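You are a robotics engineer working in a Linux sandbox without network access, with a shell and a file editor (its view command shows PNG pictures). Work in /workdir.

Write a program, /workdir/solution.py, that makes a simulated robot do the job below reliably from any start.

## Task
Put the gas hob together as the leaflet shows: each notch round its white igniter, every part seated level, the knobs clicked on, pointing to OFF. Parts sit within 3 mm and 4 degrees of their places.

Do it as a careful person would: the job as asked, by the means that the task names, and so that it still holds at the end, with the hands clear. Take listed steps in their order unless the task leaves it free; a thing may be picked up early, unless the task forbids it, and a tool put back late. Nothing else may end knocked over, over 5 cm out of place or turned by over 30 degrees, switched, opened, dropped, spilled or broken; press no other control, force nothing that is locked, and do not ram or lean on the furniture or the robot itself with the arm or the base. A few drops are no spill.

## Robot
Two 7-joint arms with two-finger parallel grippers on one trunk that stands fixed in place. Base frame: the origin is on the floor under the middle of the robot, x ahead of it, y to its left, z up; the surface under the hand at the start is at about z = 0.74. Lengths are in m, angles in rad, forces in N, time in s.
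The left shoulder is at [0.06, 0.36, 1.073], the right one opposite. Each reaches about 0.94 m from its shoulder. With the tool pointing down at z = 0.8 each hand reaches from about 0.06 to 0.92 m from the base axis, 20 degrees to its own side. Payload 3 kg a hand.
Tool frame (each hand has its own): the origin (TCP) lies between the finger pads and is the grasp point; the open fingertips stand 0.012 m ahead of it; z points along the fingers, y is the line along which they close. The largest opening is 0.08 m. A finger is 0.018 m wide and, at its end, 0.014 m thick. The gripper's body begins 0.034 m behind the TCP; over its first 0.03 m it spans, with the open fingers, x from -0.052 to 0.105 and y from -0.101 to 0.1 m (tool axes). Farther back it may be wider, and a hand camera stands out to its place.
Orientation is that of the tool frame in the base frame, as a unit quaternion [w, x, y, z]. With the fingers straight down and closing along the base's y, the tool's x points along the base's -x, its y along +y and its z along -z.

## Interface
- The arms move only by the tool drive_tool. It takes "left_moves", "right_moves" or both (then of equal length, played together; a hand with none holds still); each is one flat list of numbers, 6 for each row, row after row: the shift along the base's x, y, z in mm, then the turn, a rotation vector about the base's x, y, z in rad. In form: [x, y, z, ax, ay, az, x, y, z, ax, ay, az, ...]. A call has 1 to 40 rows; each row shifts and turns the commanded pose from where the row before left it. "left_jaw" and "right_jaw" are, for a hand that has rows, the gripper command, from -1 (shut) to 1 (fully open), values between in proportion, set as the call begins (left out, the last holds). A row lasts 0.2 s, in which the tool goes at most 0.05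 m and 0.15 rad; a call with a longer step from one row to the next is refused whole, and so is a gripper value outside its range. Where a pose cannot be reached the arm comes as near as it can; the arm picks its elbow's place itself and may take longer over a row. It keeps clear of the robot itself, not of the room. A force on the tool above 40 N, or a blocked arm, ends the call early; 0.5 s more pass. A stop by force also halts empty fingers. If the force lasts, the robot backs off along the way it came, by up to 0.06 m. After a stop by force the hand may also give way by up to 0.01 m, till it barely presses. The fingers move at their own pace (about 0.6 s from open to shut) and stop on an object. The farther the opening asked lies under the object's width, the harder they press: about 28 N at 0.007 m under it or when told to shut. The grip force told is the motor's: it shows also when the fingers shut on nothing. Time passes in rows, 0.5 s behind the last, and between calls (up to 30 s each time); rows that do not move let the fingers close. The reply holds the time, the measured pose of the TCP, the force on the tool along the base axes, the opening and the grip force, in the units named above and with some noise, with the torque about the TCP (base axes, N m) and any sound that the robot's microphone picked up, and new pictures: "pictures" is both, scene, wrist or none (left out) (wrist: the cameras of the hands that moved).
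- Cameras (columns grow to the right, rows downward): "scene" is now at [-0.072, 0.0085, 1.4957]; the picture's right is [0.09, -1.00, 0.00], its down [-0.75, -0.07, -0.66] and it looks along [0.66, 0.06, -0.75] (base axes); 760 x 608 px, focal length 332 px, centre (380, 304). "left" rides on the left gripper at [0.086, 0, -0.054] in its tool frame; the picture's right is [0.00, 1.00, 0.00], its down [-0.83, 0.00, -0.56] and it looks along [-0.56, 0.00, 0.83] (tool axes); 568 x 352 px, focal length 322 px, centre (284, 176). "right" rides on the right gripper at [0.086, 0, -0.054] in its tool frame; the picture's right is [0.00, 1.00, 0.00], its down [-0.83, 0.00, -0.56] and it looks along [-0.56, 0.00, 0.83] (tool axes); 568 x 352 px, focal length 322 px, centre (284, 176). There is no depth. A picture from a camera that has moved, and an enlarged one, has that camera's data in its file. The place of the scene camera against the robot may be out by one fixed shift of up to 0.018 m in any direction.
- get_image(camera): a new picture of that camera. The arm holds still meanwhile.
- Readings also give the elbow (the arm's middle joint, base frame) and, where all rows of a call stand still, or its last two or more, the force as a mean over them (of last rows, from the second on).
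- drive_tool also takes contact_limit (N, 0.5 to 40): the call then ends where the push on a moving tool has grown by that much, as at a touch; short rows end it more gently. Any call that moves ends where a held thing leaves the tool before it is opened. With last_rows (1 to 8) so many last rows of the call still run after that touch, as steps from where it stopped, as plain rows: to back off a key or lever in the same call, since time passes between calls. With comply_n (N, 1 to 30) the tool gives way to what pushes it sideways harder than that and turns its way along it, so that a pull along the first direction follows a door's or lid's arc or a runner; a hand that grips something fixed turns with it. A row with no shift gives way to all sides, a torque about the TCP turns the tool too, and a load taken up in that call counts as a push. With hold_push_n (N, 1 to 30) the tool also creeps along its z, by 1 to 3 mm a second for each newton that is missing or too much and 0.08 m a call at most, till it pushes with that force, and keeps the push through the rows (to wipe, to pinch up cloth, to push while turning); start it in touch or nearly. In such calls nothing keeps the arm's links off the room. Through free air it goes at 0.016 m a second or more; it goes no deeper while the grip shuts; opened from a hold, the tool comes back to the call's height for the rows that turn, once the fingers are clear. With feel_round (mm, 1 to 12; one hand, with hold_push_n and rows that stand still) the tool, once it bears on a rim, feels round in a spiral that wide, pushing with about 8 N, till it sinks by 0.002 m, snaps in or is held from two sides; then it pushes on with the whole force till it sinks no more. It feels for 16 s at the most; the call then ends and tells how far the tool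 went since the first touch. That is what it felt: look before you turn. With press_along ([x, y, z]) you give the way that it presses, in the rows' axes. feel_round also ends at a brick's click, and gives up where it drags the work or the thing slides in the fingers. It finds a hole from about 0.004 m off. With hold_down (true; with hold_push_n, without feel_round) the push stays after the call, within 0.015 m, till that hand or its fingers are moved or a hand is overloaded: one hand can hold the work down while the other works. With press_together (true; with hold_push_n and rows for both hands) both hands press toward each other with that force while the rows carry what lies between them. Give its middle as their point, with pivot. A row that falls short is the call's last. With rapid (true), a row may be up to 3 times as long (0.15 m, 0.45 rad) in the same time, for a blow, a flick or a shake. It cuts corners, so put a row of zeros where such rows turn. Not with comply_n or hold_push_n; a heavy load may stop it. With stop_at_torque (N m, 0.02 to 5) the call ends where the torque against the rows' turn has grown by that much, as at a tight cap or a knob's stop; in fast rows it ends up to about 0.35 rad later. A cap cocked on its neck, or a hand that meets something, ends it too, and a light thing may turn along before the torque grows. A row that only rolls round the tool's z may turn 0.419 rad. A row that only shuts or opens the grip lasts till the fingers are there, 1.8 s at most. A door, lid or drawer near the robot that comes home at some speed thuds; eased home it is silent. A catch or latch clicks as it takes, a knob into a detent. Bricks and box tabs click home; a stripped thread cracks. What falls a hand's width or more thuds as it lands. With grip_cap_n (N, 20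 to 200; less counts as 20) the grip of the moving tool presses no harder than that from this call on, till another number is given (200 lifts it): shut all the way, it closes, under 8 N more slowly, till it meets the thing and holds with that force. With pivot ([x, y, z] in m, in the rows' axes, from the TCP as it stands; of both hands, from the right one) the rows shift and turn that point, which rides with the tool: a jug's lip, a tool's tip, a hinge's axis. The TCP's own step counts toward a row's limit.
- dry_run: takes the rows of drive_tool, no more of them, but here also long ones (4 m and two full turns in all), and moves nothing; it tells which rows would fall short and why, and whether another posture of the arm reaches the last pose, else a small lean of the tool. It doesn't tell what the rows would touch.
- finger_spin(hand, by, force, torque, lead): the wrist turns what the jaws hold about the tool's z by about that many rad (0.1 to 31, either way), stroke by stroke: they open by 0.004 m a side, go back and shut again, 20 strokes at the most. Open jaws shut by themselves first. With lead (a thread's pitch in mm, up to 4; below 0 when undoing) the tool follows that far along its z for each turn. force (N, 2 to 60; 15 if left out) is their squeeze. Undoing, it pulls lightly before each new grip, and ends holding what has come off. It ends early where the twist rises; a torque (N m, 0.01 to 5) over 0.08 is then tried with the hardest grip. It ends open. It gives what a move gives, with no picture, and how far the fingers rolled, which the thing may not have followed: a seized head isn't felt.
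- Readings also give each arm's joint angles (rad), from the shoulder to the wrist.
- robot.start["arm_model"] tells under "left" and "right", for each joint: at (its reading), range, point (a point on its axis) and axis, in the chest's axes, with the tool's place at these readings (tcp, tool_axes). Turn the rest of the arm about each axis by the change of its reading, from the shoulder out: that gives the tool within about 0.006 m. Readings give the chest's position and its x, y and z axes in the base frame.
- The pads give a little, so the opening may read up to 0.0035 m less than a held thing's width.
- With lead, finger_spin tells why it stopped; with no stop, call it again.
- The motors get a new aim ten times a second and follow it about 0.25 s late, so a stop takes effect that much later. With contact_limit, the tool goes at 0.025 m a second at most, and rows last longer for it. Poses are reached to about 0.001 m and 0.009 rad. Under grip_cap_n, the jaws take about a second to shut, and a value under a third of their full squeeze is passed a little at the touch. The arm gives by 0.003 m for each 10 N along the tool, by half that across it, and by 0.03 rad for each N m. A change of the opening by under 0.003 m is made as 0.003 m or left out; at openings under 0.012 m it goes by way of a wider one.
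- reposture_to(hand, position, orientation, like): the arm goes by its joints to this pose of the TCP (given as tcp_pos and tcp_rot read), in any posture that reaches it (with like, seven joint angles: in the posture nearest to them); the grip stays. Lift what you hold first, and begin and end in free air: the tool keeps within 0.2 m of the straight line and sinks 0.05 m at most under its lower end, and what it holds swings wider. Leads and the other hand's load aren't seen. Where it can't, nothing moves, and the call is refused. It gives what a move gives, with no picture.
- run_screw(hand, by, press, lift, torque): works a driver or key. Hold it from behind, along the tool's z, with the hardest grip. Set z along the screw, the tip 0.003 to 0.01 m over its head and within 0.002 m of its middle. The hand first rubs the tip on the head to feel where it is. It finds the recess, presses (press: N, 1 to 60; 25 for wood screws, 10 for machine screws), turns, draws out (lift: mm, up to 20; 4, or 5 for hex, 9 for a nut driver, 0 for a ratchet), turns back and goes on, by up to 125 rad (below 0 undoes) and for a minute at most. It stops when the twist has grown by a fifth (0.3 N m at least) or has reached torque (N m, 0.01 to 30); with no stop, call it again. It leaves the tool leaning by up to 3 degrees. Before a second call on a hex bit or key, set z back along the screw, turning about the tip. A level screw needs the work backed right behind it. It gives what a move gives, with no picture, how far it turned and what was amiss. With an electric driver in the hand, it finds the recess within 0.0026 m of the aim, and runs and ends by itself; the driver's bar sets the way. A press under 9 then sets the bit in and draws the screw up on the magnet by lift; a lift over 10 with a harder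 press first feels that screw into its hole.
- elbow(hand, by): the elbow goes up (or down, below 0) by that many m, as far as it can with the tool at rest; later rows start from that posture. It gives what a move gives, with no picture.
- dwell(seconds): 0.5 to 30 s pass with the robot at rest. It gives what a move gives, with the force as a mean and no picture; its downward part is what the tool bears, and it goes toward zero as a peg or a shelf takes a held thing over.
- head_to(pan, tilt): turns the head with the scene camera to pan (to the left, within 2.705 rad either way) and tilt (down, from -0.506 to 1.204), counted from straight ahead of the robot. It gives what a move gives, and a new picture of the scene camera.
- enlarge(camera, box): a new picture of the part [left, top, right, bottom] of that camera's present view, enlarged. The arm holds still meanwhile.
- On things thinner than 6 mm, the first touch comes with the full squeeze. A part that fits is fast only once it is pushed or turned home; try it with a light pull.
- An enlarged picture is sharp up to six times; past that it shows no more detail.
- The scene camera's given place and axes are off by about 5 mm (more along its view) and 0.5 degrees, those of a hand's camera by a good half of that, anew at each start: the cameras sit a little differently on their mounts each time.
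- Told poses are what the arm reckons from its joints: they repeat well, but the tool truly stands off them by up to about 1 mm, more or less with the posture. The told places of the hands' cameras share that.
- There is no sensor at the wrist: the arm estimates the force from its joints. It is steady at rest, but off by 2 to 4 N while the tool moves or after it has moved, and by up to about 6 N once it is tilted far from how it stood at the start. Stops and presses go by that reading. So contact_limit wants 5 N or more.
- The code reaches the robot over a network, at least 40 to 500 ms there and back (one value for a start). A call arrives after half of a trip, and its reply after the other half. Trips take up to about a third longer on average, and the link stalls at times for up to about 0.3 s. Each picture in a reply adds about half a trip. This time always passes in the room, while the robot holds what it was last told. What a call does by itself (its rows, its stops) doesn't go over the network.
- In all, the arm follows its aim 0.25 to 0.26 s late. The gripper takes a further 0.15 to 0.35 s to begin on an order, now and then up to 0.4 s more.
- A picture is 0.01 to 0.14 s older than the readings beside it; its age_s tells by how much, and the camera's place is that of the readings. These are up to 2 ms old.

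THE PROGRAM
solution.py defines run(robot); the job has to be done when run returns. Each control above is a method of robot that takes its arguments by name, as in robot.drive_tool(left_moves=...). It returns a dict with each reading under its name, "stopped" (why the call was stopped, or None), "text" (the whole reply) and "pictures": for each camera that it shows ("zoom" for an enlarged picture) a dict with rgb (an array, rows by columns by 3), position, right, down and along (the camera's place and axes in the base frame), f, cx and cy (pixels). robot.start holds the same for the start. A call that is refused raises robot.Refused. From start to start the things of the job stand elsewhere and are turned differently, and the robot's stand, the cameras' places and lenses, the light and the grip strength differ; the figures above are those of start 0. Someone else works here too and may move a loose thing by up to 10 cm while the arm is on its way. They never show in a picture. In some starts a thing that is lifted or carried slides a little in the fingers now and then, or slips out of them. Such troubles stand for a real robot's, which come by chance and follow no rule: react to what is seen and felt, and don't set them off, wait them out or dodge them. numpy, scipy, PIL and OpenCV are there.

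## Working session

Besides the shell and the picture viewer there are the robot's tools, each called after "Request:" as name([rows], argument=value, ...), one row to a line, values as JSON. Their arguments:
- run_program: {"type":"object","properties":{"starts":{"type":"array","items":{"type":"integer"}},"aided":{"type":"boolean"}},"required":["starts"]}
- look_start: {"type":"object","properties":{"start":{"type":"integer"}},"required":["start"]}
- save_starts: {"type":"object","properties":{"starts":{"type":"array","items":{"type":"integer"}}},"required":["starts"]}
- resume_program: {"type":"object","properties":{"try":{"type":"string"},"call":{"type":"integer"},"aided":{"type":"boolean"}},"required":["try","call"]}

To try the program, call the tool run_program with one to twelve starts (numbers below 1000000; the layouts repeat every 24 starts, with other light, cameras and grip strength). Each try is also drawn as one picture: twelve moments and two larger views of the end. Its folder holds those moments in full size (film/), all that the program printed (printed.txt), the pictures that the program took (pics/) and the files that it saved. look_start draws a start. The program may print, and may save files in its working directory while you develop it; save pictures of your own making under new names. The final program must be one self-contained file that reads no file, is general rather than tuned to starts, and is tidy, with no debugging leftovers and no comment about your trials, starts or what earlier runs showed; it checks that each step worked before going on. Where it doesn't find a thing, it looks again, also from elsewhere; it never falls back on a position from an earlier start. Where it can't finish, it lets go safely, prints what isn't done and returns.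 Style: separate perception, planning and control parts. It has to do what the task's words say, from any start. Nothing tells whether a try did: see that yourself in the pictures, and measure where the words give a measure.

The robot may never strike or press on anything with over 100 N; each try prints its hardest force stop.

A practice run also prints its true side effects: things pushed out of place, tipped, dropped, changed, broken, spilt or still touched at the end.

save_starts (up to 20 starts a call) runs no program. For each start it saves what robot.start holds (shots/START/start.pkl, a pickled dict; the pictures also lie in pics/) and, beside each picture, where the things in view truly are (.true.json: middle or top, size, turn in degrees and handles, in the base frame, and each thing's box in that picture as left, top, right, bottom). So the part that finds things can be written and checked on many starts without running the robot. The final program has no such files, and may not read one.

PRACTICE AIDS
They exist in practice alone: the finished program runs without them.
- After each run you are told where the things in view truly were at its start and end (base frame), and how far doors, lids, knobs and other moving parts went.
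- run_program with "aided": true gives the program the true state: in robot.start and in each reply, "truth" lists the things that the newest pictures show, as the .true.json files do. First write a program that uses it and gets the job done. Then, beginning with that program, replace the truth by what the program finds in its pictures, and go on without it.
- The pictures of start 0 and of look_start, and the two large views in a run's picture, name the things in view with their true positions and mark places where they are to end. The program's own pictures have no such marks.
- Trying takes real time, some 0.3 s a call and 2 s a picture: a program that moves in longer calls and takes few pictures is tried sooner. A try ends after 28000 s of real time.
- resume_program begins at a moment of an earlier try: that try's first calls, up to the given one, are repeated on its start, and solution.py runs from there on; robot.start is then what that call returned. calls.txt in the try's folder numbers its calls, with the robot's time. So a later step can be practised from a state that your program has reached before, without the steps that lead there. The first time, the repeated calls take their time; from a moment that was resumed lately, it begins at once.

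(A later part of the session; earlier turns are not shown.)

```bash
cd /workdir && cat src/3_planning.py src/4_control.py
```

```text
# ---------------------------------------------------------------------------
# Planning
# ---------------------------------------------------------------------------

DOWN = turn(y=np.pi)
FINGERTIP = 12 * MM
HAND_CAMERA, HAND_CAMERA_AXIS = np.array([0.086, 0.0, -0.054]), np.array([-0.56, 0.0, 0.83])
LOOKING_DISTANCE = 0.07


def finger_points(openings):
    """Points on the fingers at each of the openings (mm), in the tool frame."""
    one = np.r_[lattice(np.linspace(-9, 9, 7), np.linspace(0, 13.3, 7), [12]),
                lattice([-9, 9], [0, 7, 13.5], [6, 0, -6, -14]),
                lattice([-10, -5, 0, 5, 10], [17], [-10]),
                lattice([-11, -5, 0, 5, 11], [21, 26], [-20])]
    return np.concatenate([(one + [0, opening / 2, 0]) * [1, side, 1]
                           for opening in openings for side in (-1, 1)]) * MM


BODY_POINTS = np.r_[lattice([-21, -7, 7, 21], np.linspace(-102, 102, 15), [-34]),
                    lattice([-31, 31], np.linspace(-102, 102, 15), [-50]),
                    lattice([60, 74, 87, 100, 112], [-15, 0, 15], [-46]),
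                    lattice([-52], [-20, 0, 20], [-60]),
                    lattice([-55, 0, 55], [-55, 0, 55], [-110, -170, -230])] * MM
HAND_POINTS = np.r_[BODY_POINTS, finger_points((0, 40, 80))]


def crowding(relief, poses, grip):
    """The cost of having the hand at each pose; infinite where it would hit something."""
    fingers = finger_points((grip.width, grip.free))
    tight, loose, wide = (relief.clearance(poses, fingers, margin) for margin in relief.maps)
    body = relief.clearance(poses, BODY_POINTS, 10)
    cost = (30.0 * (tight < -0.7 * MM) + 2.0 * (loose < -0.7 * MM) + 0.5 * (wide < -0.7 * MM)
            + 2 * np.clip(1 - body / (20 * MM), 0, 1))
    return np.where((tight > -4 * MM) & (body > 4 * MM), cost, np.inf)


class Reach:
    """Where an arm can hold its tool with the elbow up."""

    UPPER, LOWER, LINK, TOOL = 0.3266, 0.3928, 0.088, 0.207

    def __init__(self, model, chest):
        points = np.array(model["point"])
        self.shoulder = chest + points[0]
        link, tool = points[6] - points[5], np.eye(4)
        tool[:3, :3] = np.transpose(model["tool_axes"])
        roll = yaw_of(tool @ DOWN) - np.arctan2(link[1], link[0])
        limits = roll + model["axis"][6][2] * (np.array(model["range"][6]) - model["at"][6])
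        self.mid_roll, self.roll_range = limits.mean(), np.ptp(limits) / 2

    def stretch(self, poses):
        """How far the poses are from the shoulder, seen from above."""
        return distance(poses, shift(*self.shoulder))

    def strain(self, poses):
        """The cost of each pose to the arm; infinite where it is out of reach."""
        ahead, along = -poses[..., :3, 0], poses[..., :3, 2]
        flange = poses[..., :3, 3] - self.TOOL * along - self.shoulder
        out = unit(flange * [1, 1, 0])
        link = unit(out - dot(out, along) * along)
        wrist = flange - self.LINK * link
        span = np.sqrt(dot(wrist, wrist))
        corner = (self.LOWER ** 2 + span ** 2 - self.UPPER ** 2) / (2 * self.LOWER * span)
        pitch = np.arccos(corner.clip(-1, 1)) - np.arcsin(wrist[..., 2:] / span) + 12.1 * DEG
        forearm = out * np.cos(pitch) - UP * np.sin(pitch)
        bend, aside = dot(forearm, link), np.cross(along, link)
        link = unit(np.maximum(bend, 0.4) * link + dot(forearm, aside) * aside)
        span = np.linalg.norm(flange - self.LINK * link, axis=-1)
        roll = np.arctan2(-dot(np.cross(link, ahead), along), dot(link, ahead))[..., 0]
        spare = self.roll_range - abs(wrapped(roll - self.mid_roll))
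        bend = bend[..., 0]
        possible = (span > 0.225) & (span < 0.7165) & (spare > 10 * DEG) & (bend > -0.35)
        cost = ((np.maximum(span - 0.67, 0) / 0.025) ** 2 + np.maximum(1 - spare / (60 * DEG), 0)
                + 5 * np.maximum(-bend, 0))
        return np.where(possible, cost, np.inf)

    def heading(self, pose):
        """The tool's turn about the vertical, counted within the range of the wrist."""
        middle = np.arctan2(*(pose[:3, 3] - self.shoulder)[1::-1]) + self.mid_roll
        return middle + wrapped(np.arctan2(-pose[0, 1], pose[1, 1]) - middle)

    def sweep(self, start, goal, count):
        """Poses along a straight line; the tool turns the way round that the wrist allows."""
        first, last = self.heading(start), self.heading(goal)
        base = turn(z=-first) @ start
        lean = difference(turn(z=-last) @ goal, base)[3:]
        poses = np.array([turn(z=first + share * (last - first)) @ turn(*share * lean) @ base
                          for share in np.linspace(0, 1, count)])
        poses[:, :3, 3] = np.linspace(start[:3, 3], goal[:3, 3], count)
        return poses


def route(reach, relief, start, goal, points, margin):
    """Corners of a way up, across and down on which the points clear everything by margin."""
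    way = reach.sweep(raised(start, goal[2, 3] - start[2, 3]), goal, 60)
    over = raised(goal, max(0.0, margin - relief.clearance(way, points, 10).min()))
    return [raised(start, max(0.0, over[2, 3] - start[2, 3])), over, goal]


@lru_cache
def grip_poses(grip):
    """All the ways to hold a part with a grip, as tool poses in the part's frame."""
    leans = [lean for lean in np.array([0, 8, 15, 22, 30, 38, 45]) * DEG if lean <= grip.lean]
    return np.array([
        turn(z=yaw) @ shift(0, offset * MM, grip.tips * MM + FINGERTIP * np.cos(lean)
                            + 9 * MM * abs(np.sin(lean))) @ turn(y=lean) @ DOWN
        for yaw in np.arange(0, FULL - DEG, grip.step)
        for offset in {grip.offset, -grip.offset}
        for lean in {*leans, *np.negative(leans)}])


def variants(kind, pose):
    """The pose at each of the turns in which the part serves as well."""
    return np.array([pose @ turn(z=yaw)
                     for yaw in np.arange(0, FULL - DEG, kind.period or 15 * DEG)])


def hover_over(grasp):
    """The pose from which the hand's camera looks at what lies at the grasp."""
    return grasp @ shift(z=-LOOKING_DISTANCE)


@dataclass
class Move:
    """One carry: the tool takes the part at tool (in the part's frame) and sets it at goal."""
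    cost: float
    side: str
    part: Part
    grip: Grip
    tool: np.ndarray
    goal: np.ndarray
    place: Place = None

    @property
    def grasp(self):
        return self.part.pose @ self.tool


class Planner:
    """Chooses arms, grips and viewpoints; it shuns the grasps that have failed."""

    RELAY_COST = 5.0

    def __init__(self, world, reaches):
        self.world, self.reaches, self.failed = world, reaches, []

    def pose_costs(self, side, relief, poses, grip):
        cost = self.reaches[side].strain(poses)
        possible = np.isfinite(cost)
        cost[possible] += crowding(relief, poses[possible], grip)
        for pose in self.failed:
            alike = abs(poses - pose)[..., :3, :3].max((-1, -2)) < 0.45
            cost += 3.0 * (alike & (distance(poses, pose) < 0.02))
        return cost

    def carry(self, part, goal, relief):
        """The cheapest way for one arm to bring the part to the goal, or None."""
        return cheapest(self.carry_by(side, grip, part, goal, relief)
                        for side in self.reaches for grip in part.kind.grips)

    def carry_by(self, side, grip, part, goal, relief):
        kind, reach, tools = part.kind, self.reaches[side], grip_poses(grip)
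        starts, goals = part.pose @ tools, variants(kind, goal)
        taking = (np.arccos(np.clip(-tools[:, 2, 2], -1, 1)) / (20 * DEG)) ** 2
        taking += 0.3 * kind.grips.index(grip) + self.pose_costs(side, relief, starts, grip)
        if kind.period == FULL:
            taking += (1 + tools[:, 0, 0]) * (0.1 if kind is KNOB else 1.5)
        usable = np.argsort(taking)[:min(np.isfinite(taking).sum(), 120)]
        ends = goals[:, None] @ tools[usable]
        total = taking[usable] + self.pose_costs(side, relief, ends, grip)
        total += 0.1 * (2 - starts[usable, 1, 1] - ends[..., 1, 1])
        for flat in np.argsort(total, axis=None)[:min(np.isfinite(total).sum(), 60)]:
            i, j = np.unravel_index(flat, total.shape)
            start, end = starts[usable[j]], ends[i, j]
            top = max(start[2, 3], end[2, 3]) + 0.035
            way = reach.sweep(raised(start, top - start[2, 3]), raised(end, top - end[2, 3]), 16)
            if np.isfinite(reach.strain(np.r_[way, [hover_over(start)]])).all():
                return Move(total[i, j], side, part, grip, tools[usable[j]], goals[i])
        return None

    def free_spots(self, kind, relief, yaw):
        """Poses on the plate or on the table, among the work, where a part can stand clear."""
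        hob = self.world.hob
        spots = np.array([hob @ shift(x, y) @ turn(z=yaw - yaw_of(hob)) for x, y
                          in lattice(np.arange(-0.2, 0.3, 0.01), np.arange(-0.6, 0.6, 0.01))])
        edge = (abs((inverse(hob) @ spots)[:, :2, 3]) - np.array(PLATE[:2]) * MM).max(1)
        spots[edge > 0, 2, 3] = self.world.table
        inset = spots[:, 0, 3] - hob[0, 3] + PLATE[0] * MM + 0.03
        spots = spots[(abs(edge) > 0.72 * kind.shape.radius) & (inset > kind.shape.radius)]
        return spots[relief.clearance(spots, footprint(kind.shape), 4) > -0.5 * MM]

    def relay(self, part, goal, relief):
        """The first of two carries that bring the part to the goal, or None."""
        spots = self.free_spots(part.kind, relief, yaw_of(goal))
        arms = [min(self.reaches.values(), key=lambda reach: reach.stretch(pose))
                for pose in (part.pose, goal)]
        rating = (distance(spots, part.pose) + distance(spots, goal)
                  + 5 * np.maximum(np.max([arm.stretch(spots) for arm in arms], axis=0) - 0.7, 0)
                  + 0.2 * (relief.clearance(spots, footprint(part.kind.shape), 10) < -MM))
        moves = []
        for spot in spread_out(spots, rating, 0.06, 8):
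            first = self.carry(part, spot, relief)
            second = first and self.carry(Part(part.kind, first.goal), goal, relief)
            if second:
                first.cost += second.cost + self.RELAY_COST
                moves.append(first)
        return cheapest(moves)

    def bring(self, part, place, *ignored):
        """The next move on a part's way to its place, or None."""
        relief, goal = Relief(self.world, part, *ignored), self.world.hob @ place.pose
        direct = self.carry(part, goal, relief)
        if direct:
            direct.place = place
            if direct.cost < self.RELAY_COST:
                return direct
        return cheapest([direct, self.relay(part, goal, relief)])

    def put_aside(self, part, keep_clear):
        """A move that takes a part to a free spot well away from a pose, or None."""
        relief = Relief(self.world, part)
        spots = self.free_spots(part.kind, relief, yaw_of(part.pose))
        spots = spots[distance(spots, keep_clear) > part.kind.shape.radius + 0.12]
        return cheapest(self.carry(part, spot, relief)
                        for spot in spread_out(spots, distance(spots, part.pose), 0.06, 8))

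    def next_move(self, place):
        """The next move towards filling a place; it may first clear the way. None if none."""
        site, parts = self.world.hob @ place.pose, self.world.parts
        covers = [part for later in PLACES[PLACES.index(place):] for part in parts
                  if part.place is later and distance(part.pose, site) < 0.02]
        if covers:
            return self.put_aside(covers[-1], site)
        wanted = self.world.loose(place.kind)
        move = (cheapest(self.bring(part, place) for part in wanted if part.strayed)
                or cheapest(self.bring(part, place) for part in wanted))
        if move:
            return move
        for part in wanted:
            for other in sorted(parts, key=lambda other: distance(other.pose, part.pose))[1:7]:
                if self.world.on_top(other) and self.bring(part, place, other):
                    move = move or self.put_aside(other, part.pose)
        return move

    def resting_spots(self, side, part, grip, tool):
        """Free spots for a held part, the nearest first."""
        relief = Relief(self.world, part)
        spots = self.free_spots(part.kind, relief, yaw_of(part.pose))
        cost = (self.pose_costs(side, relief, spots @ tool, grip) + 10 * distance(spots, part.pose)
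                + 2 * (relief.clearance(spots, footprint(part.kind.shape), 10) < -MM))
        return spread_out(spots, cost, 0.1, 5)

    def viewpoints(self, target, range_, count):
        """Sides and tool poses from which a hand's camera sees the target, well apart."""
        yaws = np.arange(-180, 180, 15) * DEG
        back = shift(*-HAND_CAMERA - range_ * HAND_CAMERA_AXIS)
        poses = np.array([shift(*target[:3, 3]) @ turn(z=yaw) @ DOWN @ back for yaw in yaws])
        side = min(self.reaches, key=lambda side: self.reaches[side].stretch(target))
        cost = self.reaches[side].strain(poses) + 0.3 * abs(yaws)
        cost[Relief(self.world).clearance(poses, HAND_POINTS, 10) < 15 * MM] = np.inf
        chosen = []
        while len(chosen) < count and np.isfinite(cost).any():
            chosen.append((side, poses[cost.argmin()]))
            cost[abs(wrapped(yaws - yaws[cost.argmin()])) < 70 * DEG] = np.inf
        return chosen


def cheapest(moves):
    return min(filter(None, moves), key=lambda move: move.cost, default=None)


# ---------------------------------------------------------------------------
# Control
# ---------------------------------------------------------------------------

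class Setback(Exception):
    """A step didn't go as planned; the job looks again and has another go."""


class Link:
    """The robot's controls; keeps the latest readings and the sounds heard."""

    def __init__(self, robot):
        self.robot, self.readings, self.sounds = robot, dict(robot.start), ""

    def call(self, control, **arguments):
        try:
            reply = getattr(self.robot, control)(**arguments)
        except self.robot.Refused as refusal:
            raise Setback(f"{control} was refused: {refusal}") from None
        self.readings.update(reply)
        self.sounds += str(reply.get("heard") or "")
        return reply

    def enlarged(self, camera, left, top, width, size):
        """An enlarged picture of a box of that width, moved into the picture if need be."""
        width = int(np.clip(width, size[0] / 6, size[0]))
        height = round(width * size[1] / size[0])
        left, top = int(np.clip(left, 0, size[0] - width)), int(np.clip(top, 0, size[1] - height))
        reply = self.call("enlarge", camera=camera, box=[left, top, left + width, top + height])
        return reply["pictures"]["zoom"]


class Head:
    def __init__(self, link):
        self.link, self.mount = link, np.eye(4)

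    def turn_by(self, pan, tilt):
        """Turns the head that far from how it stood at the start."""
        first = self.link.robot.start["head pan, tilt"]
        self.link.call("head_to", pan=first[0] + pan, tilt=first[1] + tilt)

    def correct(self, views, seen, true):
        """Sets the camera and its views right, given where they show a thing and where it is."""
        self.mount = inverse(views[0].told) @ true @ inverse(seen) @ views[0].pose
        for view in views:
            view.pose = view.told @ self.mount

    def overview(self):
        return View(self.link.call("get_image", camera="scene")["pictures"]["scene"], self.mount)

    def survey(self, low, high, z):
        """Enlarged views that cover a rectangle at height z."""
        view = self.overview()
        corners = view.project(lattice(*zip(low, high), [z]))[0].clip(0, view.size)
        first, extent = corners.min(0), np.ptp(corners, axis=0)
        tile = view.size * 0.75 * view.f / view.size[0]
        starts = [first[k] + (np.linspace(0, extent[k] - tile[k], count) if count > 1
                              else np.array([extent[k] - tile[k]]) / 2)
                  for k, count in enumerate(np.ceil(extent / tile).astype(int))]
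        return [View(self.link.enlarged("scene", left, top, tile[0], view.size), self.mount)
                for left, top in lattice(*starts)]


class Arm:
    ROW_TURN, MOST_ROWS, WIDEST, GIVE = 0.13, 40, 80, 0.4 * MM

    def __init__(self, link, side):
        self.link, self.side, self.mount = link, side, np.eye(4)
        start = link.robot.start
        self.reach = Reach(start["arm_model"][side], np.array(start["chest position"]))

    def reading(self, name):
        return np.array(self.link.readings[f"{self.side}_{name}"])

    @property
    def pose(self):
        pose = shift(*self.reading("tcp_pos"))
        pose[:3, :3] = Rotation.from_quat(np.roll(self.reading("tcp_rot"), -1)).as_matrix()
        return pose

    @property
    def opening(self):
        """In mm."""
        return float(self.reading("opening")) / MM

    def drive(self, rows, opening=None, **options):
        """Plays rows of six numbers (m and rad), till they end or a call is stopped."""
        if opening is not None:
            options[f"{self.side}_jaw"] = float(np.clip(2 * opening / self.WIDEST - 1, -1, 1))
        rows = np.reshape(rows, (-1, 6)) / [MM, MM, MM, 1, 1, 1]
        for first in range(0, len(rows), self.MOST_ROWS):
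            options[f"{self.side}_moves"] = rows[first:first + self.MOST_ROWS].ravel().tolist()
            reply = self.link.call("drive_tool", **options)
            if reply["stopped"]:
                break
        return reply

    def rows(self, start, goal, stride):
        step = difference(goal, start)
        swing = abs(self.reach.heading(goal) - self.reach.heading(start))
        count = max(np.linalg.norm(step[:3]) / stride,
                    (swing + np.linalg.norm(step[3:5])) / self.ROW_TURN,
                    np.linalg.norm(step[3:]) / self.ROW_TURN)
        poses = self.reach.sweep(start, goal, int(count) + 2)
        return [difference(after, before) for before, after in zip(poses, poses[1:])]

    def go(self, *corners, stride=40 * MM, opening=None):
        """Moves through free air, with a short rest at each corner."""
        rows, start = [], self.pose
        for corner in corners:
            if abs(difference(corner, start)).max() > 1e-4 or corner is corners[-1]:
                rows += [*self.rows(start, corner, stride), np.zeros(6)]
                start = corner
        stopped = self.drive(rows, opening)["stopped"]
        miss = difference(corners[-1], self.pose)
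        if stopped or np.linalg.norm(miss[:3]) > 6 * MM or np.linalg.norm(miss[3:]) > 3 * DEG:
            raise Setback(f"the {self.side} hand didn't arrive: {stopped or 'out of reach'}")

    def rise_to(self, height, stride):
        """Goes straight up to that height, as far as the arm can."""
        start = self.pose
        if start[2, 3] < height:
            self.drive(self.rows(start, raised(start, height - start[2, 3]), stride))

    def ease(self, step):
        """Lifts what stands in its seat just clear of it, and shifts it by a small step."""
        self.drive([[0, 0, 0.5 * MM, 0, 0, 0], [*step, 0, 0, 0, 0], np.zeros(6)])

    def settle(self, goal):
        """Corrects what a move has left over."""
        for _ in range(3):
            miss = difference(goal, self.pose)
            if np.linalg.norm(miss[:2]) < 0.3 * MM and np.linalg.norm(miss[3:]) < 0.2 * DEG:
                break
            self.go(goal, stride=10 * MM)

    def approach(self, goal, slow=6 * MM, limit=7, creep=1.2 * MM):
        """Moves to the goal, slowly at the end, unless a touch ends the move; tells if one did."""
        start = self.pose
        back = difference(start, goal)
        near = nudged(goal, back * min(1, slow / np.linalg.norm(back[:3])))
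        rows = self.rows(start, near, 5 * MM) + self.rows(near, goal, creep)
        return bool(self.drive(rows, contact_limit=limit)["stopped"])

    def press(self, force):
        """Pushes down with that force on what the tool touches, and eases off again."""
        start = self.pose
        depth = 8 * MM + force * self.GIVE
        if not self.approach(raised(start, -depth), slow=depth, limit=force):
            left = depth - (start[2, 3] - self.pose[2, 3])
            self.drive(np.tile([0, 0, left / 4, 0, 0, 0], 4))

    def set_fingers(self, opening):
        """A stop halts the fingers, so the order is then given once more."""
        if self.drive(np.zeros(18), opening)["stopped"]:
            self.drive(np.zeros(18), opening)

    @property
    def twist(self):
        """The roll of the upper arm; it is small as long as the elbow is up."""
        return abs(self.reading("joint angles")[2])

    def raise_elbow(self):
        if self.twist > 25 * DEG:
            self.link.call("elbow", hand=self.side, by=0.2)

    def untwist(self, goal):
        """Goes by the joints to an upright pose high over the table, with the elbow up."""
        start = self.link.robot.start
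        like = np.array(start[f"{self.side}_joint angles"])
        sense = start["arm_model"][self.side]["axis"][0][2]
        like[[0, 6]] = sense * np.arctan2(*(goal[:3, 3] - self.reach.shoulder)[1::-1])
        like[[2, 4]] = 0
        orientation = np.roll(Rotation.from_matrix(goal[:3, :3]).as_quat(), 1)
        self.link.call("reposture_to", hand=self.side, position=goal[:3, 3].tolist(),
                       orientation=orientation.tolist(), like=like.tolist())

    def look(self):
        picture = self.link.call("get_image", camera=self.side)["pictures"][self.side]
        return View(picture, self.mount, [(hand_shape(self.opening * MM), self.pose)])
```

```bash
cd /workdir && cat src/5_job.py; cat dev/build.py dev/tail.py dev/rep.sh
```

```text
# ---------------------------------------------------------------------------
# The job
# ---------------------------------------------------------------------------

PARKED = {"left": shift(0.45, 0.6, 1.15) @ DOWN, "right": shift(0.45, -0.55, 1.15) @ DOWN}
BARE_PLATE = {"left": shift(-0.06, 0.11), "right": shift(-0.025, -0.115)}


class Stuck(Exception):
    """The job can't go on."""


@dataclass
class Hold:
    """A part in a hand; in_hand is its pose in the tool frame."""
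    arm: Arm
    part: Part
    grip: Grip
    in_hand: np.ndarray

    @property
    def pose(self):
        return self.arm.pose @ self.in_hand

    @property
    def firm(self):
        return abs(self.arm.opening - self.grip.width + 0.7) < 3

    @property
    def empty(self):
        return abs(self.arm.opening - self.grip.squeeze) < 2

    @property
    def points(self):
        """Points on the hand and under the part, in the tool frame."""
        return np.r_[HAND_POINTS, apply(self.in_hand, footprint(self.part.kind.shape))]


class Job:
    MOST_TRIES = 14
    PLAY = 0.6 * MM     # how far a part may be set off its base's axis, towards its true place

    def __init__(self, robot):
        self.link = Link(robot)
        self.head = Head(self.link)
        self.arms = {side: Arm(self.link, side) for side in PARKED}
        self.world = self.planner = self.hold = None
        self.prepared = self.inspected = False
        self.searches = Counter()

    # Moving about

    def travel(self, arm, goal, opening=None):
        """Moves an empty hand over everything to the goal, once the other is out of the way."""
        self.park(*[other for other in self.arms.values() if other is not arm])
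        arm.raise_elbow()
        for _ in range(2):
            if arm.twist > 70 * DEG:
                self.park(arm)
            arm.go(*route(arm.reach, Relief(self.world), arm.pose, goal, HAND_POINTS, 35 * MM),
                   stride=48 * MM, opening=opening)
            arm.raise_elbow()
            if arm.twist <= 70 * DEG:
                break

    def park(self, *arms):
        for arm in arms or self.arms.values():
            goal = PARKED[arm.side]
            if distance(arm.pose, goal) > 0.02:
                arm.rise_to(0.95, 48 * MM)
                arm.drive(arm.rows(arm.pose, goal, 48 * MM))
            if arm.pose[2, 3] < 0.93:
                raise Setback(f"the {arm.side} hand can't get clear")
            if arm.twist > 30 * DEG or distance(arm.pose, goal) > 0.02:
                arm.untwist(goal)

    def look_round(self, target, range_, count):
        """Views of a target from a hand's camera, from different sides."""
        views = []
        for side, pose in self.planner.viewpoints(target, range_, count):
            with suppress(Setback):
                self.travel(self.arms[side], pose, Arm.WIDEST)
                views.append(self.arms[side].look())
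        return views

    # Getting to know the scene

    def prepare(self):
        """Finds the hob, sets the three cameras right by it, and finds the parts."""
        self.park()
        for pan, tilt in ((0, 0), (0.15, 0.1), (-0.15, 0.1), (0, -0.15)):
            self.head.turn_by(pan, tilt)
            views = self.head.survey(*WORKTOP, TABLE_GUESS)
            seen = find_hob(views)
            if seen is not None:
                break
        else:
            raise Stuck("the hob doesn't show")
        hob = levelled(seen)
        self.head.correct(views, seen, hob)
        world = self.world = World(hob, find_leaflet([self.head.overview()], hob))
        self.planner = Planner(world, {side: arm.reach for side, arm in self.arms.items()})
        left, right = [self.calibrate(arm) for arm in self.arms.values()]
        world.hob = nudged(left, difference(right, left) / 2)
        world.leaflet = world.hob @ inverse(hob) @ world.leaflet
        self.head.correct(views, hob, world.hob)
        find_parts(world, KINDS, views, *WORKTOP)
        self.prepared = True

    def calibrate(self, arm):
        """Finds where the hand's camera sits; returns the hob's pose as this arm reckons it."""
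        spot, views = BARE_PLATE[arm.side], []
        site, arm.mount = self.world.hob @ spot, np.eye(4)
        for yaw in (-65 * DEG, 0, 65 * DEG):
            self.travel(arm, raised(site, 0.1) @ turn(z=yaw + arm.reach.mid_roll / 2) @ DOWN, 0)
            views.append(arm.look())
        site = fit(HOB, self.world.hob, views, freedom_of(12, 12, 0.2, 1)).pose @ spot
        touch = raised(levelled(site), FINGERTIP) @ turn(z=yaw_of(arm.pose @ DOWN)) @ DOWN
        for clear in (15 * MM, 3 * MM):
            arm.go(raised(touch, clear))
            if not arm.approach(raised(touch, -15 * MM), slow=30 * MM, creep=0.6 * MM):
                raise Setback("the hob's plate isn't where it shows")
            touch = arm.pose
        arm.go(raised(touch, 0.05))
        solution = solve_mount(views, site @ inverse(spot), spot, touch[2, 3] - FINGERTIP)
        if solution is None:
            raise Setback(f"the {arm.side} hand's camera doesn't show the hob")
        arm.mount, hob = solution
        return hob

    def trace(self):
        """Looks for a lost part round where it was last, and at what it may have struck."""
        radius, world, lost = 0.13, self.world, self.world.lost[-1]
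        centre, margin = lost.pose[:2, 3], radius + lost.kind.shape.radius
        self.park()
        views = self.head.survey(centre - margin, centre + margin, world.hob[2, 3])
        close = self.look_round(shift(*centre, world.hob[2, 3]), 0.2 + lost.kind.shape.radius, 2)
        pose = find_fallen(world, lost, views + close, radius)
        world.lost.remove(lost)
        if pose is not None:
            world.parts.append(Part(lost.kind, pose, strayed=True))
        self.review(lost.pose, lost.kind.shape.radius + 0.06, close)

    def search(self, kind):
        """Looks all over the table for what is missing, by turns with the head first or not."""
        world = self.world
        self.searches[kind] += 1
        if self.searches[kind] % 2:
            self.park()
            find_parts(world, KINDS, self.head.survey(*WORKTOP, world.table), *WORKTOP)
        for spot in lattice([-0.12, 0.14], [-0.56, -0.28, 0, 0.28, 0.56]):
            site = world.hob @ shift(*spot)
            views = self.look_round(site, 0.28, 1) if world.missing(kind) else []
            if views:
                find_parts(world, KINDS, views, site[:2, 3] - 0.3, site[:2, 3] + 0.3)

    # Taking a part

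    def sight(self, arm, part):
        """Measures a part from above its grasp; tells whether it lies as the plan had it."""
        found = measure(part.kind, part.pose, [arm.look()], self.world.solids(part, near=part.pose),
                        freedom_of(4, 0.8, 0.4, 2), ASKEW)
        if found.quality < 0.35:
            self.world.lose(part)
            raise Setback(f"the {part.kind.name} isn't where it was")
        if not found.turn_seen:
            found.pose = found.pose @ turn(z=120 * DEG)
        change = abs(difference(found.pose, part.pose))
        part.pose = levelled(found.pose) if tilt_of(found.pose) < 2 * DEG else found.pose
        return change[:3].max() < 8 * MM and change[3:].max() < 8 * DEG

    def take(self, arm, move):
        part, grip, grasp = move.part, move.grip, move.grasp
        above = part.pose @ shift(z=part.kind.shape.height + (8 - grip.tips) * MM) @ move.tool
        arm.go(above)
        arm.settle(above)
        if arm.approach(grasp) and arm.pose[2, 3] > grasp[2, 3] + 1.5 * MM:
            raise Setback(f"the fingers met something on their way to the {part.kind.name}")
        arm.set_fingers(grip.squeeze)
        centred = arm.pose
        centred[:3, 3] += centred[:3, 1] * (centred[:3, 1] @ (grasp - centred)[:3, 3])
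        hold = Hold(arm, part, grip, inverse(centred) @ part.pose)
        if not hold.firm:
            arm.set_fingers(grip.free)
            raise Setback(f"the grip on the {part.kind.name} is wrong")
        self.hold, part.place = hold, None

    def let_go(self):
        hold, self.hold = self.hold, None
        hold.part.pose, hold.part.strayed = hold.pose, False
        hold.arm.set_fingers(hold.grip.free)
        height = hold.part.kind.shape.height + (10 - hold.grip.tips) * MM
        hold.arm.go(raised(hold.arm.pose, height), stride=10 * MM)

    # Setting it down

    def check_hold(self, view):
        """Measures how the part lies in the hand; a knob's pointer shows too obliquely there."""
        hold, kind = self.hold, self.hold.part.kind
        found = measure(kind, hold.pose, [view], [], LEVEL, ASKEW)
        turned = difference(found.pose, hold.pose)[5]
        if not hold.firm or found.quality < 0.3 or abs(turned) > 25 * DEG:
            raise Setback(f"the {kind.name} doesn't lie in the hand as it did")
        hold.in_hand = inverse(hold.arm.pose) @ found.pose @ turn(z=-turned * (kind is KNOB))

    def target(self, move, view):
        """The move's goal, corrected by where the view shows what the part is to sit on."""
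        if move.place is None:
            return move.goal
        world, base = self.world, move.place.base and self.world.part_at(move.place.base)
        screens = [(move.part.kind.shape, self.hold.pose),
                   *world.solids(move.part, base, near=move.goal)[1:]]
        goal = hob_offset(world, [view], screens) @ move.goal
        if base is not None:
            nominal = world.hob @ base.place.pose
            found = fit(base.kind.shape, nominal, [view],
                        freedom_of(1.5, 0.5, 0.2, 0.5 * base.kind.square), screens)
            if found.quality < 0.2:
                world.lose(base)
                raise Setback(f"the {base.kind.name} isn't there to carry it")
            on_base = found.pose @ inverse(nominal) @ move.goal
            goal = shift(*capped(difference(goal, on_base)[:2], self.PLAY)) @ on_base
        return levelled(goal)

    def put(self, move):
        """Carries the held part to the move's goal and lowers it there."""
        hold, arm = self.hold, self.hold.arm
        kind, relief = hold.part.kind, Relief(self.world, hold.part)
        clear = max(0.0, -relief.clearance(move.goal, footprint(kind.shape), 0)) + 5 * MM
        hover = raised(move.goal, max(clear + 8 * MM, 30 * MM)) @ move.tool
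        lifted = raised(arm.pose, 10 * MM)
        arm.go(lifted, *route(arm.reach, relief, lifted, hover, hold.points, 12 * MM),
               stride=30 * MM)
        clicks = kind is KNOB and move.place is not None
        for _ in range(3):
            view = arm.look()
            self.check_hold(view)
            seat = self.target(move, view) @ inverse(hold.in_hand)
            arm.go(raised(seat, clear), stride=15 * MM)
            arm.settle(raised(seat, clear))
            self.link.sounds = ""
            arm.approach(raised(seat, -5 * MM), slow=13 * MM)
            if not hold.firm:
                raise Setback(f"the {kind.name} left the hand")
            short = arm.pose[2, 3] - seat[2, 3]
            if clicks and short < 3.5 * MM and self.click():
                return
            if not clicks and short < 1.5 * MM:
                arm.ease(capped(difference(seat, arm.pose)[:2], 1 * MM))
                return
            arm.go(raised(seat, hover[2, 3] - seat[2, 3]), stride=15 * MM)
        raise Setback(f"the {kind.name} catches on its way down")

    def click(self):
        """Presses the held knob ever harder until it is heard to click on; tells if it was."""
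        for force in (16, 22, 28, 34):
            if "snap" not in self.link.sounds:
                self.hold.arm.press(force)
        return "snap" in self.link.sounds

    # Checking the work

    def confirm(self, arm, move):
        """Checks that a part just set down sits in its place, and centres it there if need be."""
        world, part, hover = self.world, move.part, hover_over(move.goal @ move.tool)
        arm.go(hover)
        views = [arm.look()]
        seat = Seating(world, part, move.place, views)
        if seat.seen and seat.lean < 0.75 and 0.5 < seat.offset < 1.5 and not part.kind.period:
            part.pose = levelled(seat.pose)
            self.take(arm, move)
            arm.ease(seat.miss[:2])
            self.let_go()
            arm.go(hover)
            views = [arm.look()]
            seat = Seating(world, part, move.place, views)
        if not seat.within(0.75):
            views += self.look_round(move.goal, 0.17, 2)
            seat = Seating(world, part, move.place, views)
        if not seat.within(0.8):
            world.loosen(part, seat)
            raise Setback(f"the {part.kind.name} doesn't sit right")
        part.pose, part.place = move.goal, move.place
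        self.review(move.goal, 0.02, views)

    def review(self, site, radius, views):
        """Checks that the uppermost parts placed round a site haven't been shifted since."""
        world = self.world
        for part in [part for part in world.parts
                     if part.place and world.on_top(part) and distance(part.pose, site) < radius]:
            if not (views and Seating(world, part, part.place, views).within(0.9)):
                close = self.look_round(part.pose, 0.12 + part.kind.shape.radius, 2)
                seat = close and Seating(world, part, part.place, close)
                if seat and (seat.gone or seat.seen and not seat.within(0.9)):
                    print(f"The {part.place.name} has been shifted; it goes on again.")
                    world.loosen(part, seat)

    def inspect(self):
        """Looks over the three burners and the knobs."""
        for x, y, *_ in (*SEATS.values(), SPINDLES[1]):
            site = self.world.hob @ shift(x * MM, y * MM, 20 * MM)
            self.review(site, 0.08, self.look_round(site, 0.2, 1))
        self.inspected = True

    # Getting over setbacks

    def recover(self):
        """Empties the hand, gives up what it held for lost, and draws the hands up."""
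        hold = self.hold
        if hold:
            hold.arm.drive(np.zeros(18))
            hold.part.pose = hold.pose
            if not hold.empty:
                self.set_down()
            self.hold = None
            self.world.lose(hold.part)
        for arm in self.arms.values():
            arm.rise_to(0.9, 15 * MM)

    def set_down(self):
        """Puts the held part on a free spot or, failing that, on whatever is under it."""
        hold, arm = self.hold, self.hold.arm
        tool, relief = inverse(hold.in_hand), Relief(self.world, hold.part)
        for spot in self.planner.resting_spots(arm.side, hold.part, hold.grip, tool):
            with suppress(Setback):
                if not hold.empty:
                    arm.go(*route(arm.reach, relief, arm.pose, raised(spot, 20 * MM) @ tool,
                                  hold.points, 20 * MM), stride=30 * MM)
                break
        drop = hold.pose[2, 3] - self.world.table + 10 * MM
        if not hold.empty:
            arm.approach(raised(arm.pose, -drop), slow=drop)
        with suppress(Setback):
            self.let_go()

    # The leaflet's steps

    def open_places(self):
        return [place for place in PLACES if not (self.world and self.world.part_at(place))]

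    def fill(self, place):
        """Makes the next move towards filling a place."""
        world = self.world
        if world.missing(place.kind):
            self.search(place.kind)
        move = self.planner.next_move(place)
        if move is None:
            for part in world.loose(place.kind):
                world.lose(part)
            raise Setback(f"no {place.kind.name} can be brought there")
        poses = [move.grasp, move.goal @ move.tool]
        try:
            self.execute(move)
        except Setback:
            self.planner.failed += poses
            raise

    def execute(self, move):
        arm = self.arms[move.side]
        self.travel(arm, hover_over(move.grasp), move.grip.free)
        if self.sight(arm, move.part):
            self.take(arm, move)
            self.put(move)
            self.let_go()
            if move.place:
                self.confirm(arm, move)

    def next_step(self):
        """The name and the action of what is to be done next; None if nothing is left."""
        if not self.prepared:
            return "the first look round", self.prepare
        if self.world.lost:
            return f"the search for the {self.world.lost[-1].kind.name}", self.trace
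        for place in self.open_places():
            return f"the {place.name}", partial(self.fill, place)
        return None if self.inspected else ("the last check", self.inspect)

    def assemble(self):
        tries = Counter()
        for name, action in iter(self.next_step, None):
            tries[name] += 1
            if tries[name] > self.MOST_TRIES:
                raise Stuck(f"there is no getting on with {name}")
            try:
                action()
            except Setback as setback:
                print(f"Setback with {name}: {setback}.")
                self.recover()


def run(robot):
    job = Job(robot)
    try:
        job.assemble()
    except (Stuck, Setback) as trouble:
        print(f"Stopped: {trouble}.")
    with suppress(Setback):
        job.park()
    undone = [place.name for place in job.open_places()]
    print(f"Not in place: {', '.join(undone)}." if undone else "The hob is put together.")
import glob,sys
s=''.join(open(f).read() for f in sorted(glob.glob('/workdir/src/*.py')))
for extra in sys.argv[1:]: s+=open(extra).read()
open('/workdir/solution.py','w').write(s); compile(s,'solution.py','exec'); print(len(s.splitlines()),'lines')


# ----- development instrumentation (not part of the final file) -----
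import builtins, traceback, pickle, time as _time
np.set_printoptions(precision=1, suppress=True, linewidth=200)
def print(*a):
    with open('log.txt', 'a') as f: builtins.print(*a, file=f)
def _desc(p): return '%.1f %.1f %.1f y%.1f t%.1f' % (*p[:3, 3] / MM, yaw_of(p) / DEG, tilt_of(p) / DEG)
def _d(a, b): return ' '.join('%.1f' % x for x in difference(a, b) / freedom_of(1, 1, 1, 1))
_n, _last, _seen = [0], {}, {}
_call = Link.call
def _logged_call(self, control, **k):
    r = _call(self, control, **k); _n[0] += 1
    if r.get('truth'): _last['truth'] = r['truth']['things'] if isinstance(r['truth'], dict) else r['truth']
    if r.get('truth'):
        for t in _last['truth']: _seen[t['name'], *np.round(np.array(t['centre'][:2]) / 0.02 + 0.13)] = _n[0], t
    stop = str(r.get('stopped') or '').split('; the comm')[0].replace('stopped in ', '')
    if (stop and 'as much as was asked' not in stop) or r.get('heard'):
        print('    [%d] %s %s heard=%s open %.1f %.1f' % (_n[0], control, stop, r.get('heard'), r['left_opening'] / MM, r['right_opening'] / MM))
    with open('joints.txt', 'a') as f: builtins.print(_n[0], control[:5], *[' '.join('%.2f' % x for x in [*r[s + '_tcp_pos'], *r[s + '_joint angles']]) for s in ('left', 'right') if s + '_tcp_pos' in r], sep=' | ', file=f)
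    if control == 'reposture_to': print('    [%d] REPOSTURE' % _n[0], k['hand'], r[k['hand'] + '_joint angles'])
    return r
Link.call = _logged_call
_names = {id(k.shape): k.name for k in KINDS}; _names[id(HOB)] = 'hob'
def _versus(name, shape, pose):
    T = [t for t in _last.get('truth', []) if t['name'] == name]
    if not T: return ''
    c = apply(pose, [0, 0, {'cap': 0.006}.get(name[-3:], shape.height / 2)]); t = min(T, key=lambda t: np.linalg.norm(c - t['centre']))
    return '| f-t %s t%s z%s' % (' '.join('%.1f' % x for x in (c - t['centre']) / MM), t.get('tilt'), t.get('foot_top_z'))
def _draw(v, shape, pose, screens):
    if not hasattr(v, 'dbg'): v.dbg = cv2.resize(v.rgb[:, :, ::-1], None, fx=1.5, fy=1.5, interpolation=cv2.INTER_CUBIC); v.k = 0; v.n = _n[0]
    P = apply(pose, shape.points); uv = (v.project(P[v.sees(P, [(shape, pose), *screens])])[0] + .5) * 1.5 - .5
    for x, y in np.rint(uv).astype(int): v.dbg[y, x] = [(0, 255, 0), (255, 0, 255), (255, 255, 0), (0, 0, 255)][v.k % 4]
    v.k += 1; cv2.imwrite('dbg_%03d.jpg' % v.n, v.dbg[::-1, ::-1], [cv2.IMWRITE_JPEG_QUALITY, 92, cv2.IMWRITE_JPEG_SAMPLING_FACTOR, 0x111111])
import sys as _sys
_measure, _fit = measure, fit
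def measure(kind, pose, views, screens, *freedoms, **kw):
    _last['qs'] = []
    f = _measure(kind, pose, views, screens, *freedoms, **kw); who = _sys._getframe(1).f_code.co_name
    if who not in ('find_parts', '<listcomp>') and (who != 'find_fallen' or freedoms):
        if who == '__init__': who = 'seated ' + _sys._getframe(2).f_code.co_name + ' ' + kind.name.replace(' ', '_')
        print('    [%d] %s q%.2f (%s) s%.2f%s d %s %s' % (_n[0], who, f.quality, ' '.join(_last['qs']), f.share, '' if f.turn_seen else ' NOTURN', _d(f.pose, pose), _versus(kind.name, kind.shape, f.pose)))
        if views[-1].screens: _draw(views[-1], kind.shape, f.pose, screens)
    return f
def _at(views): return inverse(_last['job'].world.hob) @ shift(*(views[0].eye + 0.12 * views[0].pose[:3, 2])[:2], 0.78)
def fit(shape, pose, views, freedom, screens=()):
    f = _fit(shape, pose, views, freedom, screens); _last.setdefault('qs', []).append('%.2f' % f.quality)
    if _sys._getframe(1).f_code.co_name in ('target', 'hob_offset'):
        print('    [%d] target %s q%.2f s%.2f d %s %s' % (_n[0], _names[id(shape)], f.quality, f.share, _d(f.pose @ _at(views), pose @ _at(views)) if shape is HOB else _d(f.pose, pose), _versus(_names[id(shape)], shape, f.pose)))
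        _draw(views[0], shape, f.pose, screens)
    return f
def _wrap(cls, name, after):
    old = getattr(cls, name)
    def new(self, *a, **k):
        r = old(self, *a, **k); after(self, r, *a); return r
    setattr(cls, name, new)
_wrap(Job, 'calibrate', lambda s, r, arm: print('calib', arm.side, _d(arm.mount, np.eye(4)), '|', _desc(r)))
_wrap(Job, 'prepare', lambda s, r: print('found', len(s.world.parts), [k.name for k in KINDS if s.world.missing(k)]))
_ff = find_fallen
def find_fallen(world, lost, views, radius):
    p = _ff(world, lost, views, radius); print('TRACE', lost.kind.name, _desc(lost.pose), '->', 'none' if p is None else _desc(p)); return p
_wrap(Job, 'search', lambda s, r, kind: print('SEARCH', kind.name, 'missing', [k.name for k in KINDS if s.world.missing(k)]))
_wrap(Job, 'take', lambda s, r, arm, move: print('    grip %.1f miss %s' % (arm.opening, _d(arm.pose, move.grasp))))
_wrap(Job, 'target', lambda s, r, move, view: _last.update(goal=r))
_wrap(Job, 'put', lambda s, r, move: print('    down %s' % _d(s.hold.pose, _last['goal'])))
_wrap(Arm, 'ease', lambda s, r, step: np.hypot(*step) > 1.01 * MM and print('NUDGE', step / MM))
_wrap(Job, '__init__', lambda s, r, robot: _last.update(job=s))
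_execute = Job.execute
def _logged_execute(self, move):
    print('[%d] t=%.0f MOVE %s %s g%d at %s cost %.1f lean %.0f head %.0f -> %s' % (_n[0], self.link.readings['clock'], move.side, move.part.kind.name, move.part.kind.grips.index(move.grip), _desc(move.part.pose), move.cost,
          np.degrees(np.arccos(-move.tool[2, 2].clip(-1, 1))), self.arms[move.side].reach.heading(move.grasp) / DEG, move.place.name if move.place else _desc(move.goal)))
    _execute(self, move)
Job.execute = _logged_execute
_run = run
def run(robot):
    try: _run(robot)
    except Exception: print(traceback.format_exc())
    if _seen:
        H = np.round(_last['job'].world.hob[:2, 3] / 0.01) * 0.01; out = []
        for p in PLACES:
            T = [(n, t) for n, t in _seen.values() if t['name'] == p.kind.name and np.linalg.norm(t['centre'][:2] - H - p.pose[:2, 3]) < 0.01]
            if T: out.append('%.1f,%.1f' % tuple((max(T, key=lambda x: x[0])[1]['centre'][:2] - H - p.pose[:2, 3]) / MM))
            elif p.kind is not KNOB: out.append('-')
        print('ERR', ' '.join(out))
    import resource; print('END cpu %.0f mem %d' % (_time.process_time(), resource.getrusage(0).ru_maxrss // 1024))
#!/bin/bash
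# short report of a run: everything but routine lines
for d in /workdir/runs/$1_start*; do echo "== $(basename $d) moves $(grep -c MOVE $d/log.txt) snaps $(grep -c snap $d/log.txt)"
grep -v -E 'MOVE|\] (find_fallen|sight|check_hold|target|seated|inspect) |^    (grip|down) |^calib|REPOSTURE|^The hob is put|^ERR|^END|heard=snap|^found 19' $d/log.txt | cut -c1-${2:-190} | head -${3:-30}; done
```

```bash
cd /workdir && ls runs/026_start17; cat runs/026_start17/printed.txt | head; grep -i -n "force\|stop" runs/026_start17/calls.txt | head; tail -5 runs/026_start17/calls.txt | cut -c1-300; grep -h "40 N\|above\|over" runs/02[2-5]*/log.txt | cut -c1-250 | head -20; ls dev; tail -40 solution.py
```

```text
calls.txt
film
film.png
log.txt
printed.txt
solution.py
256 394.3 s drive_tool
257 395.5 s drive_tool
258 397.1 s drive_tool
259 398.2 s drive_tool
260 399.2 s drive_tool
    [22] drive_tool row 7 (left hand): the force on the tool passed its limit at 40 N (the readings are from after the stop) heard=None open 9.9 80.1
    [20] drive_tool row 18 (left hand): the force on the tool passed its limit at 40 N (the readings are from after the stop) heard=None open 10.1 79.9
    [285] drive_tool row 1 (right hand): the force on the tool passed its limit at 40 N (the readings are from after the stop) heard=None open 55.4 43.8
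    [19] drive_tool row 26 (left hand): the force on the tool passed its limit at 40 N (the readings are from after the stop) heard=None open 0.0 80.2
    [35] drive_tool row 36 (right hand): the force on the tool passed its limit at 40 N (the readings are from after the stop) heard=None open 0.0 10.0
ba0.py
base.py
build.py
cal0.pkl
exp1.py
exp2.py
exp_touch.py
geo.py
lib.py
mont.py
mover_test.py
plan_test.py
refit.py
rep.sh
rz.py
src_022
src_025
stats.py
sub.py
tail.py
which.py
worlds
worlds.py
        for name, action in iter(self.next_step, None):
            tries[name] += 1
            if tries[name] > self.MOST_TRIES:
                raise Stuck(f"there is no getting on with {name}")
            try:
                action()
            except Setback as setback:
                print(f"Setback with {name}: {setback}.")
                self.recover()


def run(robot):
    job = Job(robot)
    try:
        job.assemble()
    except (Stuck, Setback) as trouble:
        print(f"Stopped: {trouble}.")
    with suppress(Setback):
        job.park()
    undone = [place.name for place in job.open_places()]
    print(f"Not in place: {', '.join(undone)}." if undone else "The hob is put together.")


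def run(robot):
    link = Link(robot); link.readings.update(robot.drive_tool(left_moves=[0]*6))
    arm = Arm.__new__(Arm); arm.link, arm.side = link, 'left'
    arm.reach = Reach.__new__(Reach); arm.reach.shoulder = np.array([0.06, 0.36, 1.073]); arm.reach.mid_roll = 0
    home = arm.pose; rng = np.random.default_rng(0); out = []
    for opening in (0, 16):
        for creep in (0.3, 0.8, 2.0):
            res = []
            for k in range(10):
                p = shift(*rng.uniform(-0.008, 0.008, 2)) @ home; p[2, 3] = 0.7955 + rng.uniform(0, 0.001)
                arm.go(p, opening=opening); arm.set_fingers(opening)
                r = arm.drive(arm.rows(p, raised(p, -0.012), creep * MM), contact_limit=7)
                res.append('%s%.1f/%.0f' % ('!' if 'passed' in str(r['stopped']) else '', arm.pose[2, 3] / MM - 792, r['left_force'][2]))
                arm.go(raised(arm.pose, 0.004))
            out.append('%s %s %s' % (opening, creep, ' '.join(res)))
    arm.go(home)
    open('log.txt', 'w').write('\n'.join(out))
```

```bash
cd /workdir && dev/rep.sh 025 200 30; cat dev/mover_test.py; cat dev/sub.py
```

```text
== 025_start10 moves 19 snaps 3
== 025_start17 moves 21 snaps 3
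    [19] drive_tool row 26 (left hand): the force on the tool passed its limit at 40 N (the readings are from after the stop) heard=None open 0.0 80.2
Setback with the right bezel: the grip on the knob bezel is wrong.
Setback with the right bezel: the knob bezel isn't where it was.
TRACE knob bezel 408.2 -344.9 740.2 y0.0 t0.0 -> 434.2 -438.0 739.0 y0.0 t0.0
== 025_start19 moves 19 snaps 3
== 025_start21 moves 21 snaps 3
    [35] drive_tool row 36 (right hand): the force on the tool passed its limit at 40 N (the readings are from after the stop) heard=None open 0.0 10.0
Setback with the black ring cap: the black ring cap catches on its way down.
TRACE black ring cap 569.2 198.8 779.9 y11.0 t0.4 -> 571.1 198.9 780.5 y0.0 t0.2
== 025_start22 moves 21 snaps 3
Setback with the black ring cap: the fingers met something on their way to the black ring cap.
    [242] drive_tool row 21 (right hand): the held thing left the tool heard=None open 50.7 0.0
Setback with the left bezel: the right hand didn't arrive: stopped in row 21 (right hand): the held thing left the tool; the commanded pose is now the measured one.
TRACE knob bezel 439.5 -65.3 813.5 y-0.2 t0.3 -> 436.1 -106.1 782.4 y-0.0 t6.8
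== 025_start23 moves 19 snaps 3
NUDGE [1.  1.4]
== 025_start24 moves 20 snaps 3
NUDGE [1.  1.3]
== 025_start26 moves 21 snaps 3
    [171] drive_tool row 6 (left hand): the held thing left the tool heard=None open 0.0 57.6
Setback with the black ring cap: the left hand didn't arrive: stopped in row 6 (left hand): the held thing left the tool; the commanded pose is now the measured one.
TRACE black ring cap 700.3 709.7 834.7 y-0.1 t0.3 -> 703.2 691.6 739.7 y0.0 t0.1
exec(open('/workdir/dev/lib.py').read())
import copy
def load(s):
    h,l,pp=pickle.load(open(f'/workdir/dev/worlds/{s}.pkl','rb')); w=World(h,l); w.parts=[Part(KINDS[k],levelled(p)) for k,p in pp]
    st=pickle.load(open(f'/workdir/shots/{s}/start.pkl','rb'))
    return w,Planner(w,{k:Reach(st['arm_model'][k],np.array(st['chest position'])) for k in ('left','right')})
def fill(pl,place):
    ms=[]
    for _ in range(5):
        m=pl.next_move(place)
        if not m: return None
        ms.append(m); m.part.pose=m.goal; m.part.place=m.place
        if m.place: return ms
if __name__=='__main__':
  for s in map(int,sys.argv[1:]):
    w,pl=load(s); rng=np.random.default_rng(s)
    for place in PLACES:
        state=[(p.pose,p.place) for p in w.parts]
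        def restore():
            for p,(a,b) in zip(w.parts,state): p.pose,p.place=a,b
        part=pl.next_move(place).part; rel=Relief(w,part); n=0
        for _ in range(60):
            a,d=rng.uniform(0,FULL),rng.uniform(0.05,0.1); new=shift(d*np.cos(a),d*np.sin(a))@part.pose
            if rel.clearance(new,footprint(part.kind.shape),4)<-3*MM or new[0,3]<0.37: continue
            part.pose=new; part.strayed=True
            others=[p for p in w.loose(part.kind) if p is not part]
            m=pl.bring(part,place); ok=bool(m) or (not others and bool(fill(pl,place)))
            print(s,part.kind.name.replace(' ','_'),'%.3f %.3f'%tuple(new[:2,3]),'%.3f'%min(r.stretch(new) for r in pl.reaches.values()),'OK' if ok else 'FAIL','%.1f'%m.cost if m else -1,flush=True)
            part.strayed=False; restore(); n+=1
            if n==4: break
        assert fill(pl,place)
def sub(path, *pairs):
    s=open(path).read()
    for a,b in zip(pairs[::2],pairs[1::2]):
        assert s.count(a)==1,(path,a,s.count(a)); s=s.replace(a,b)
    open(path,'w').write(s)
```

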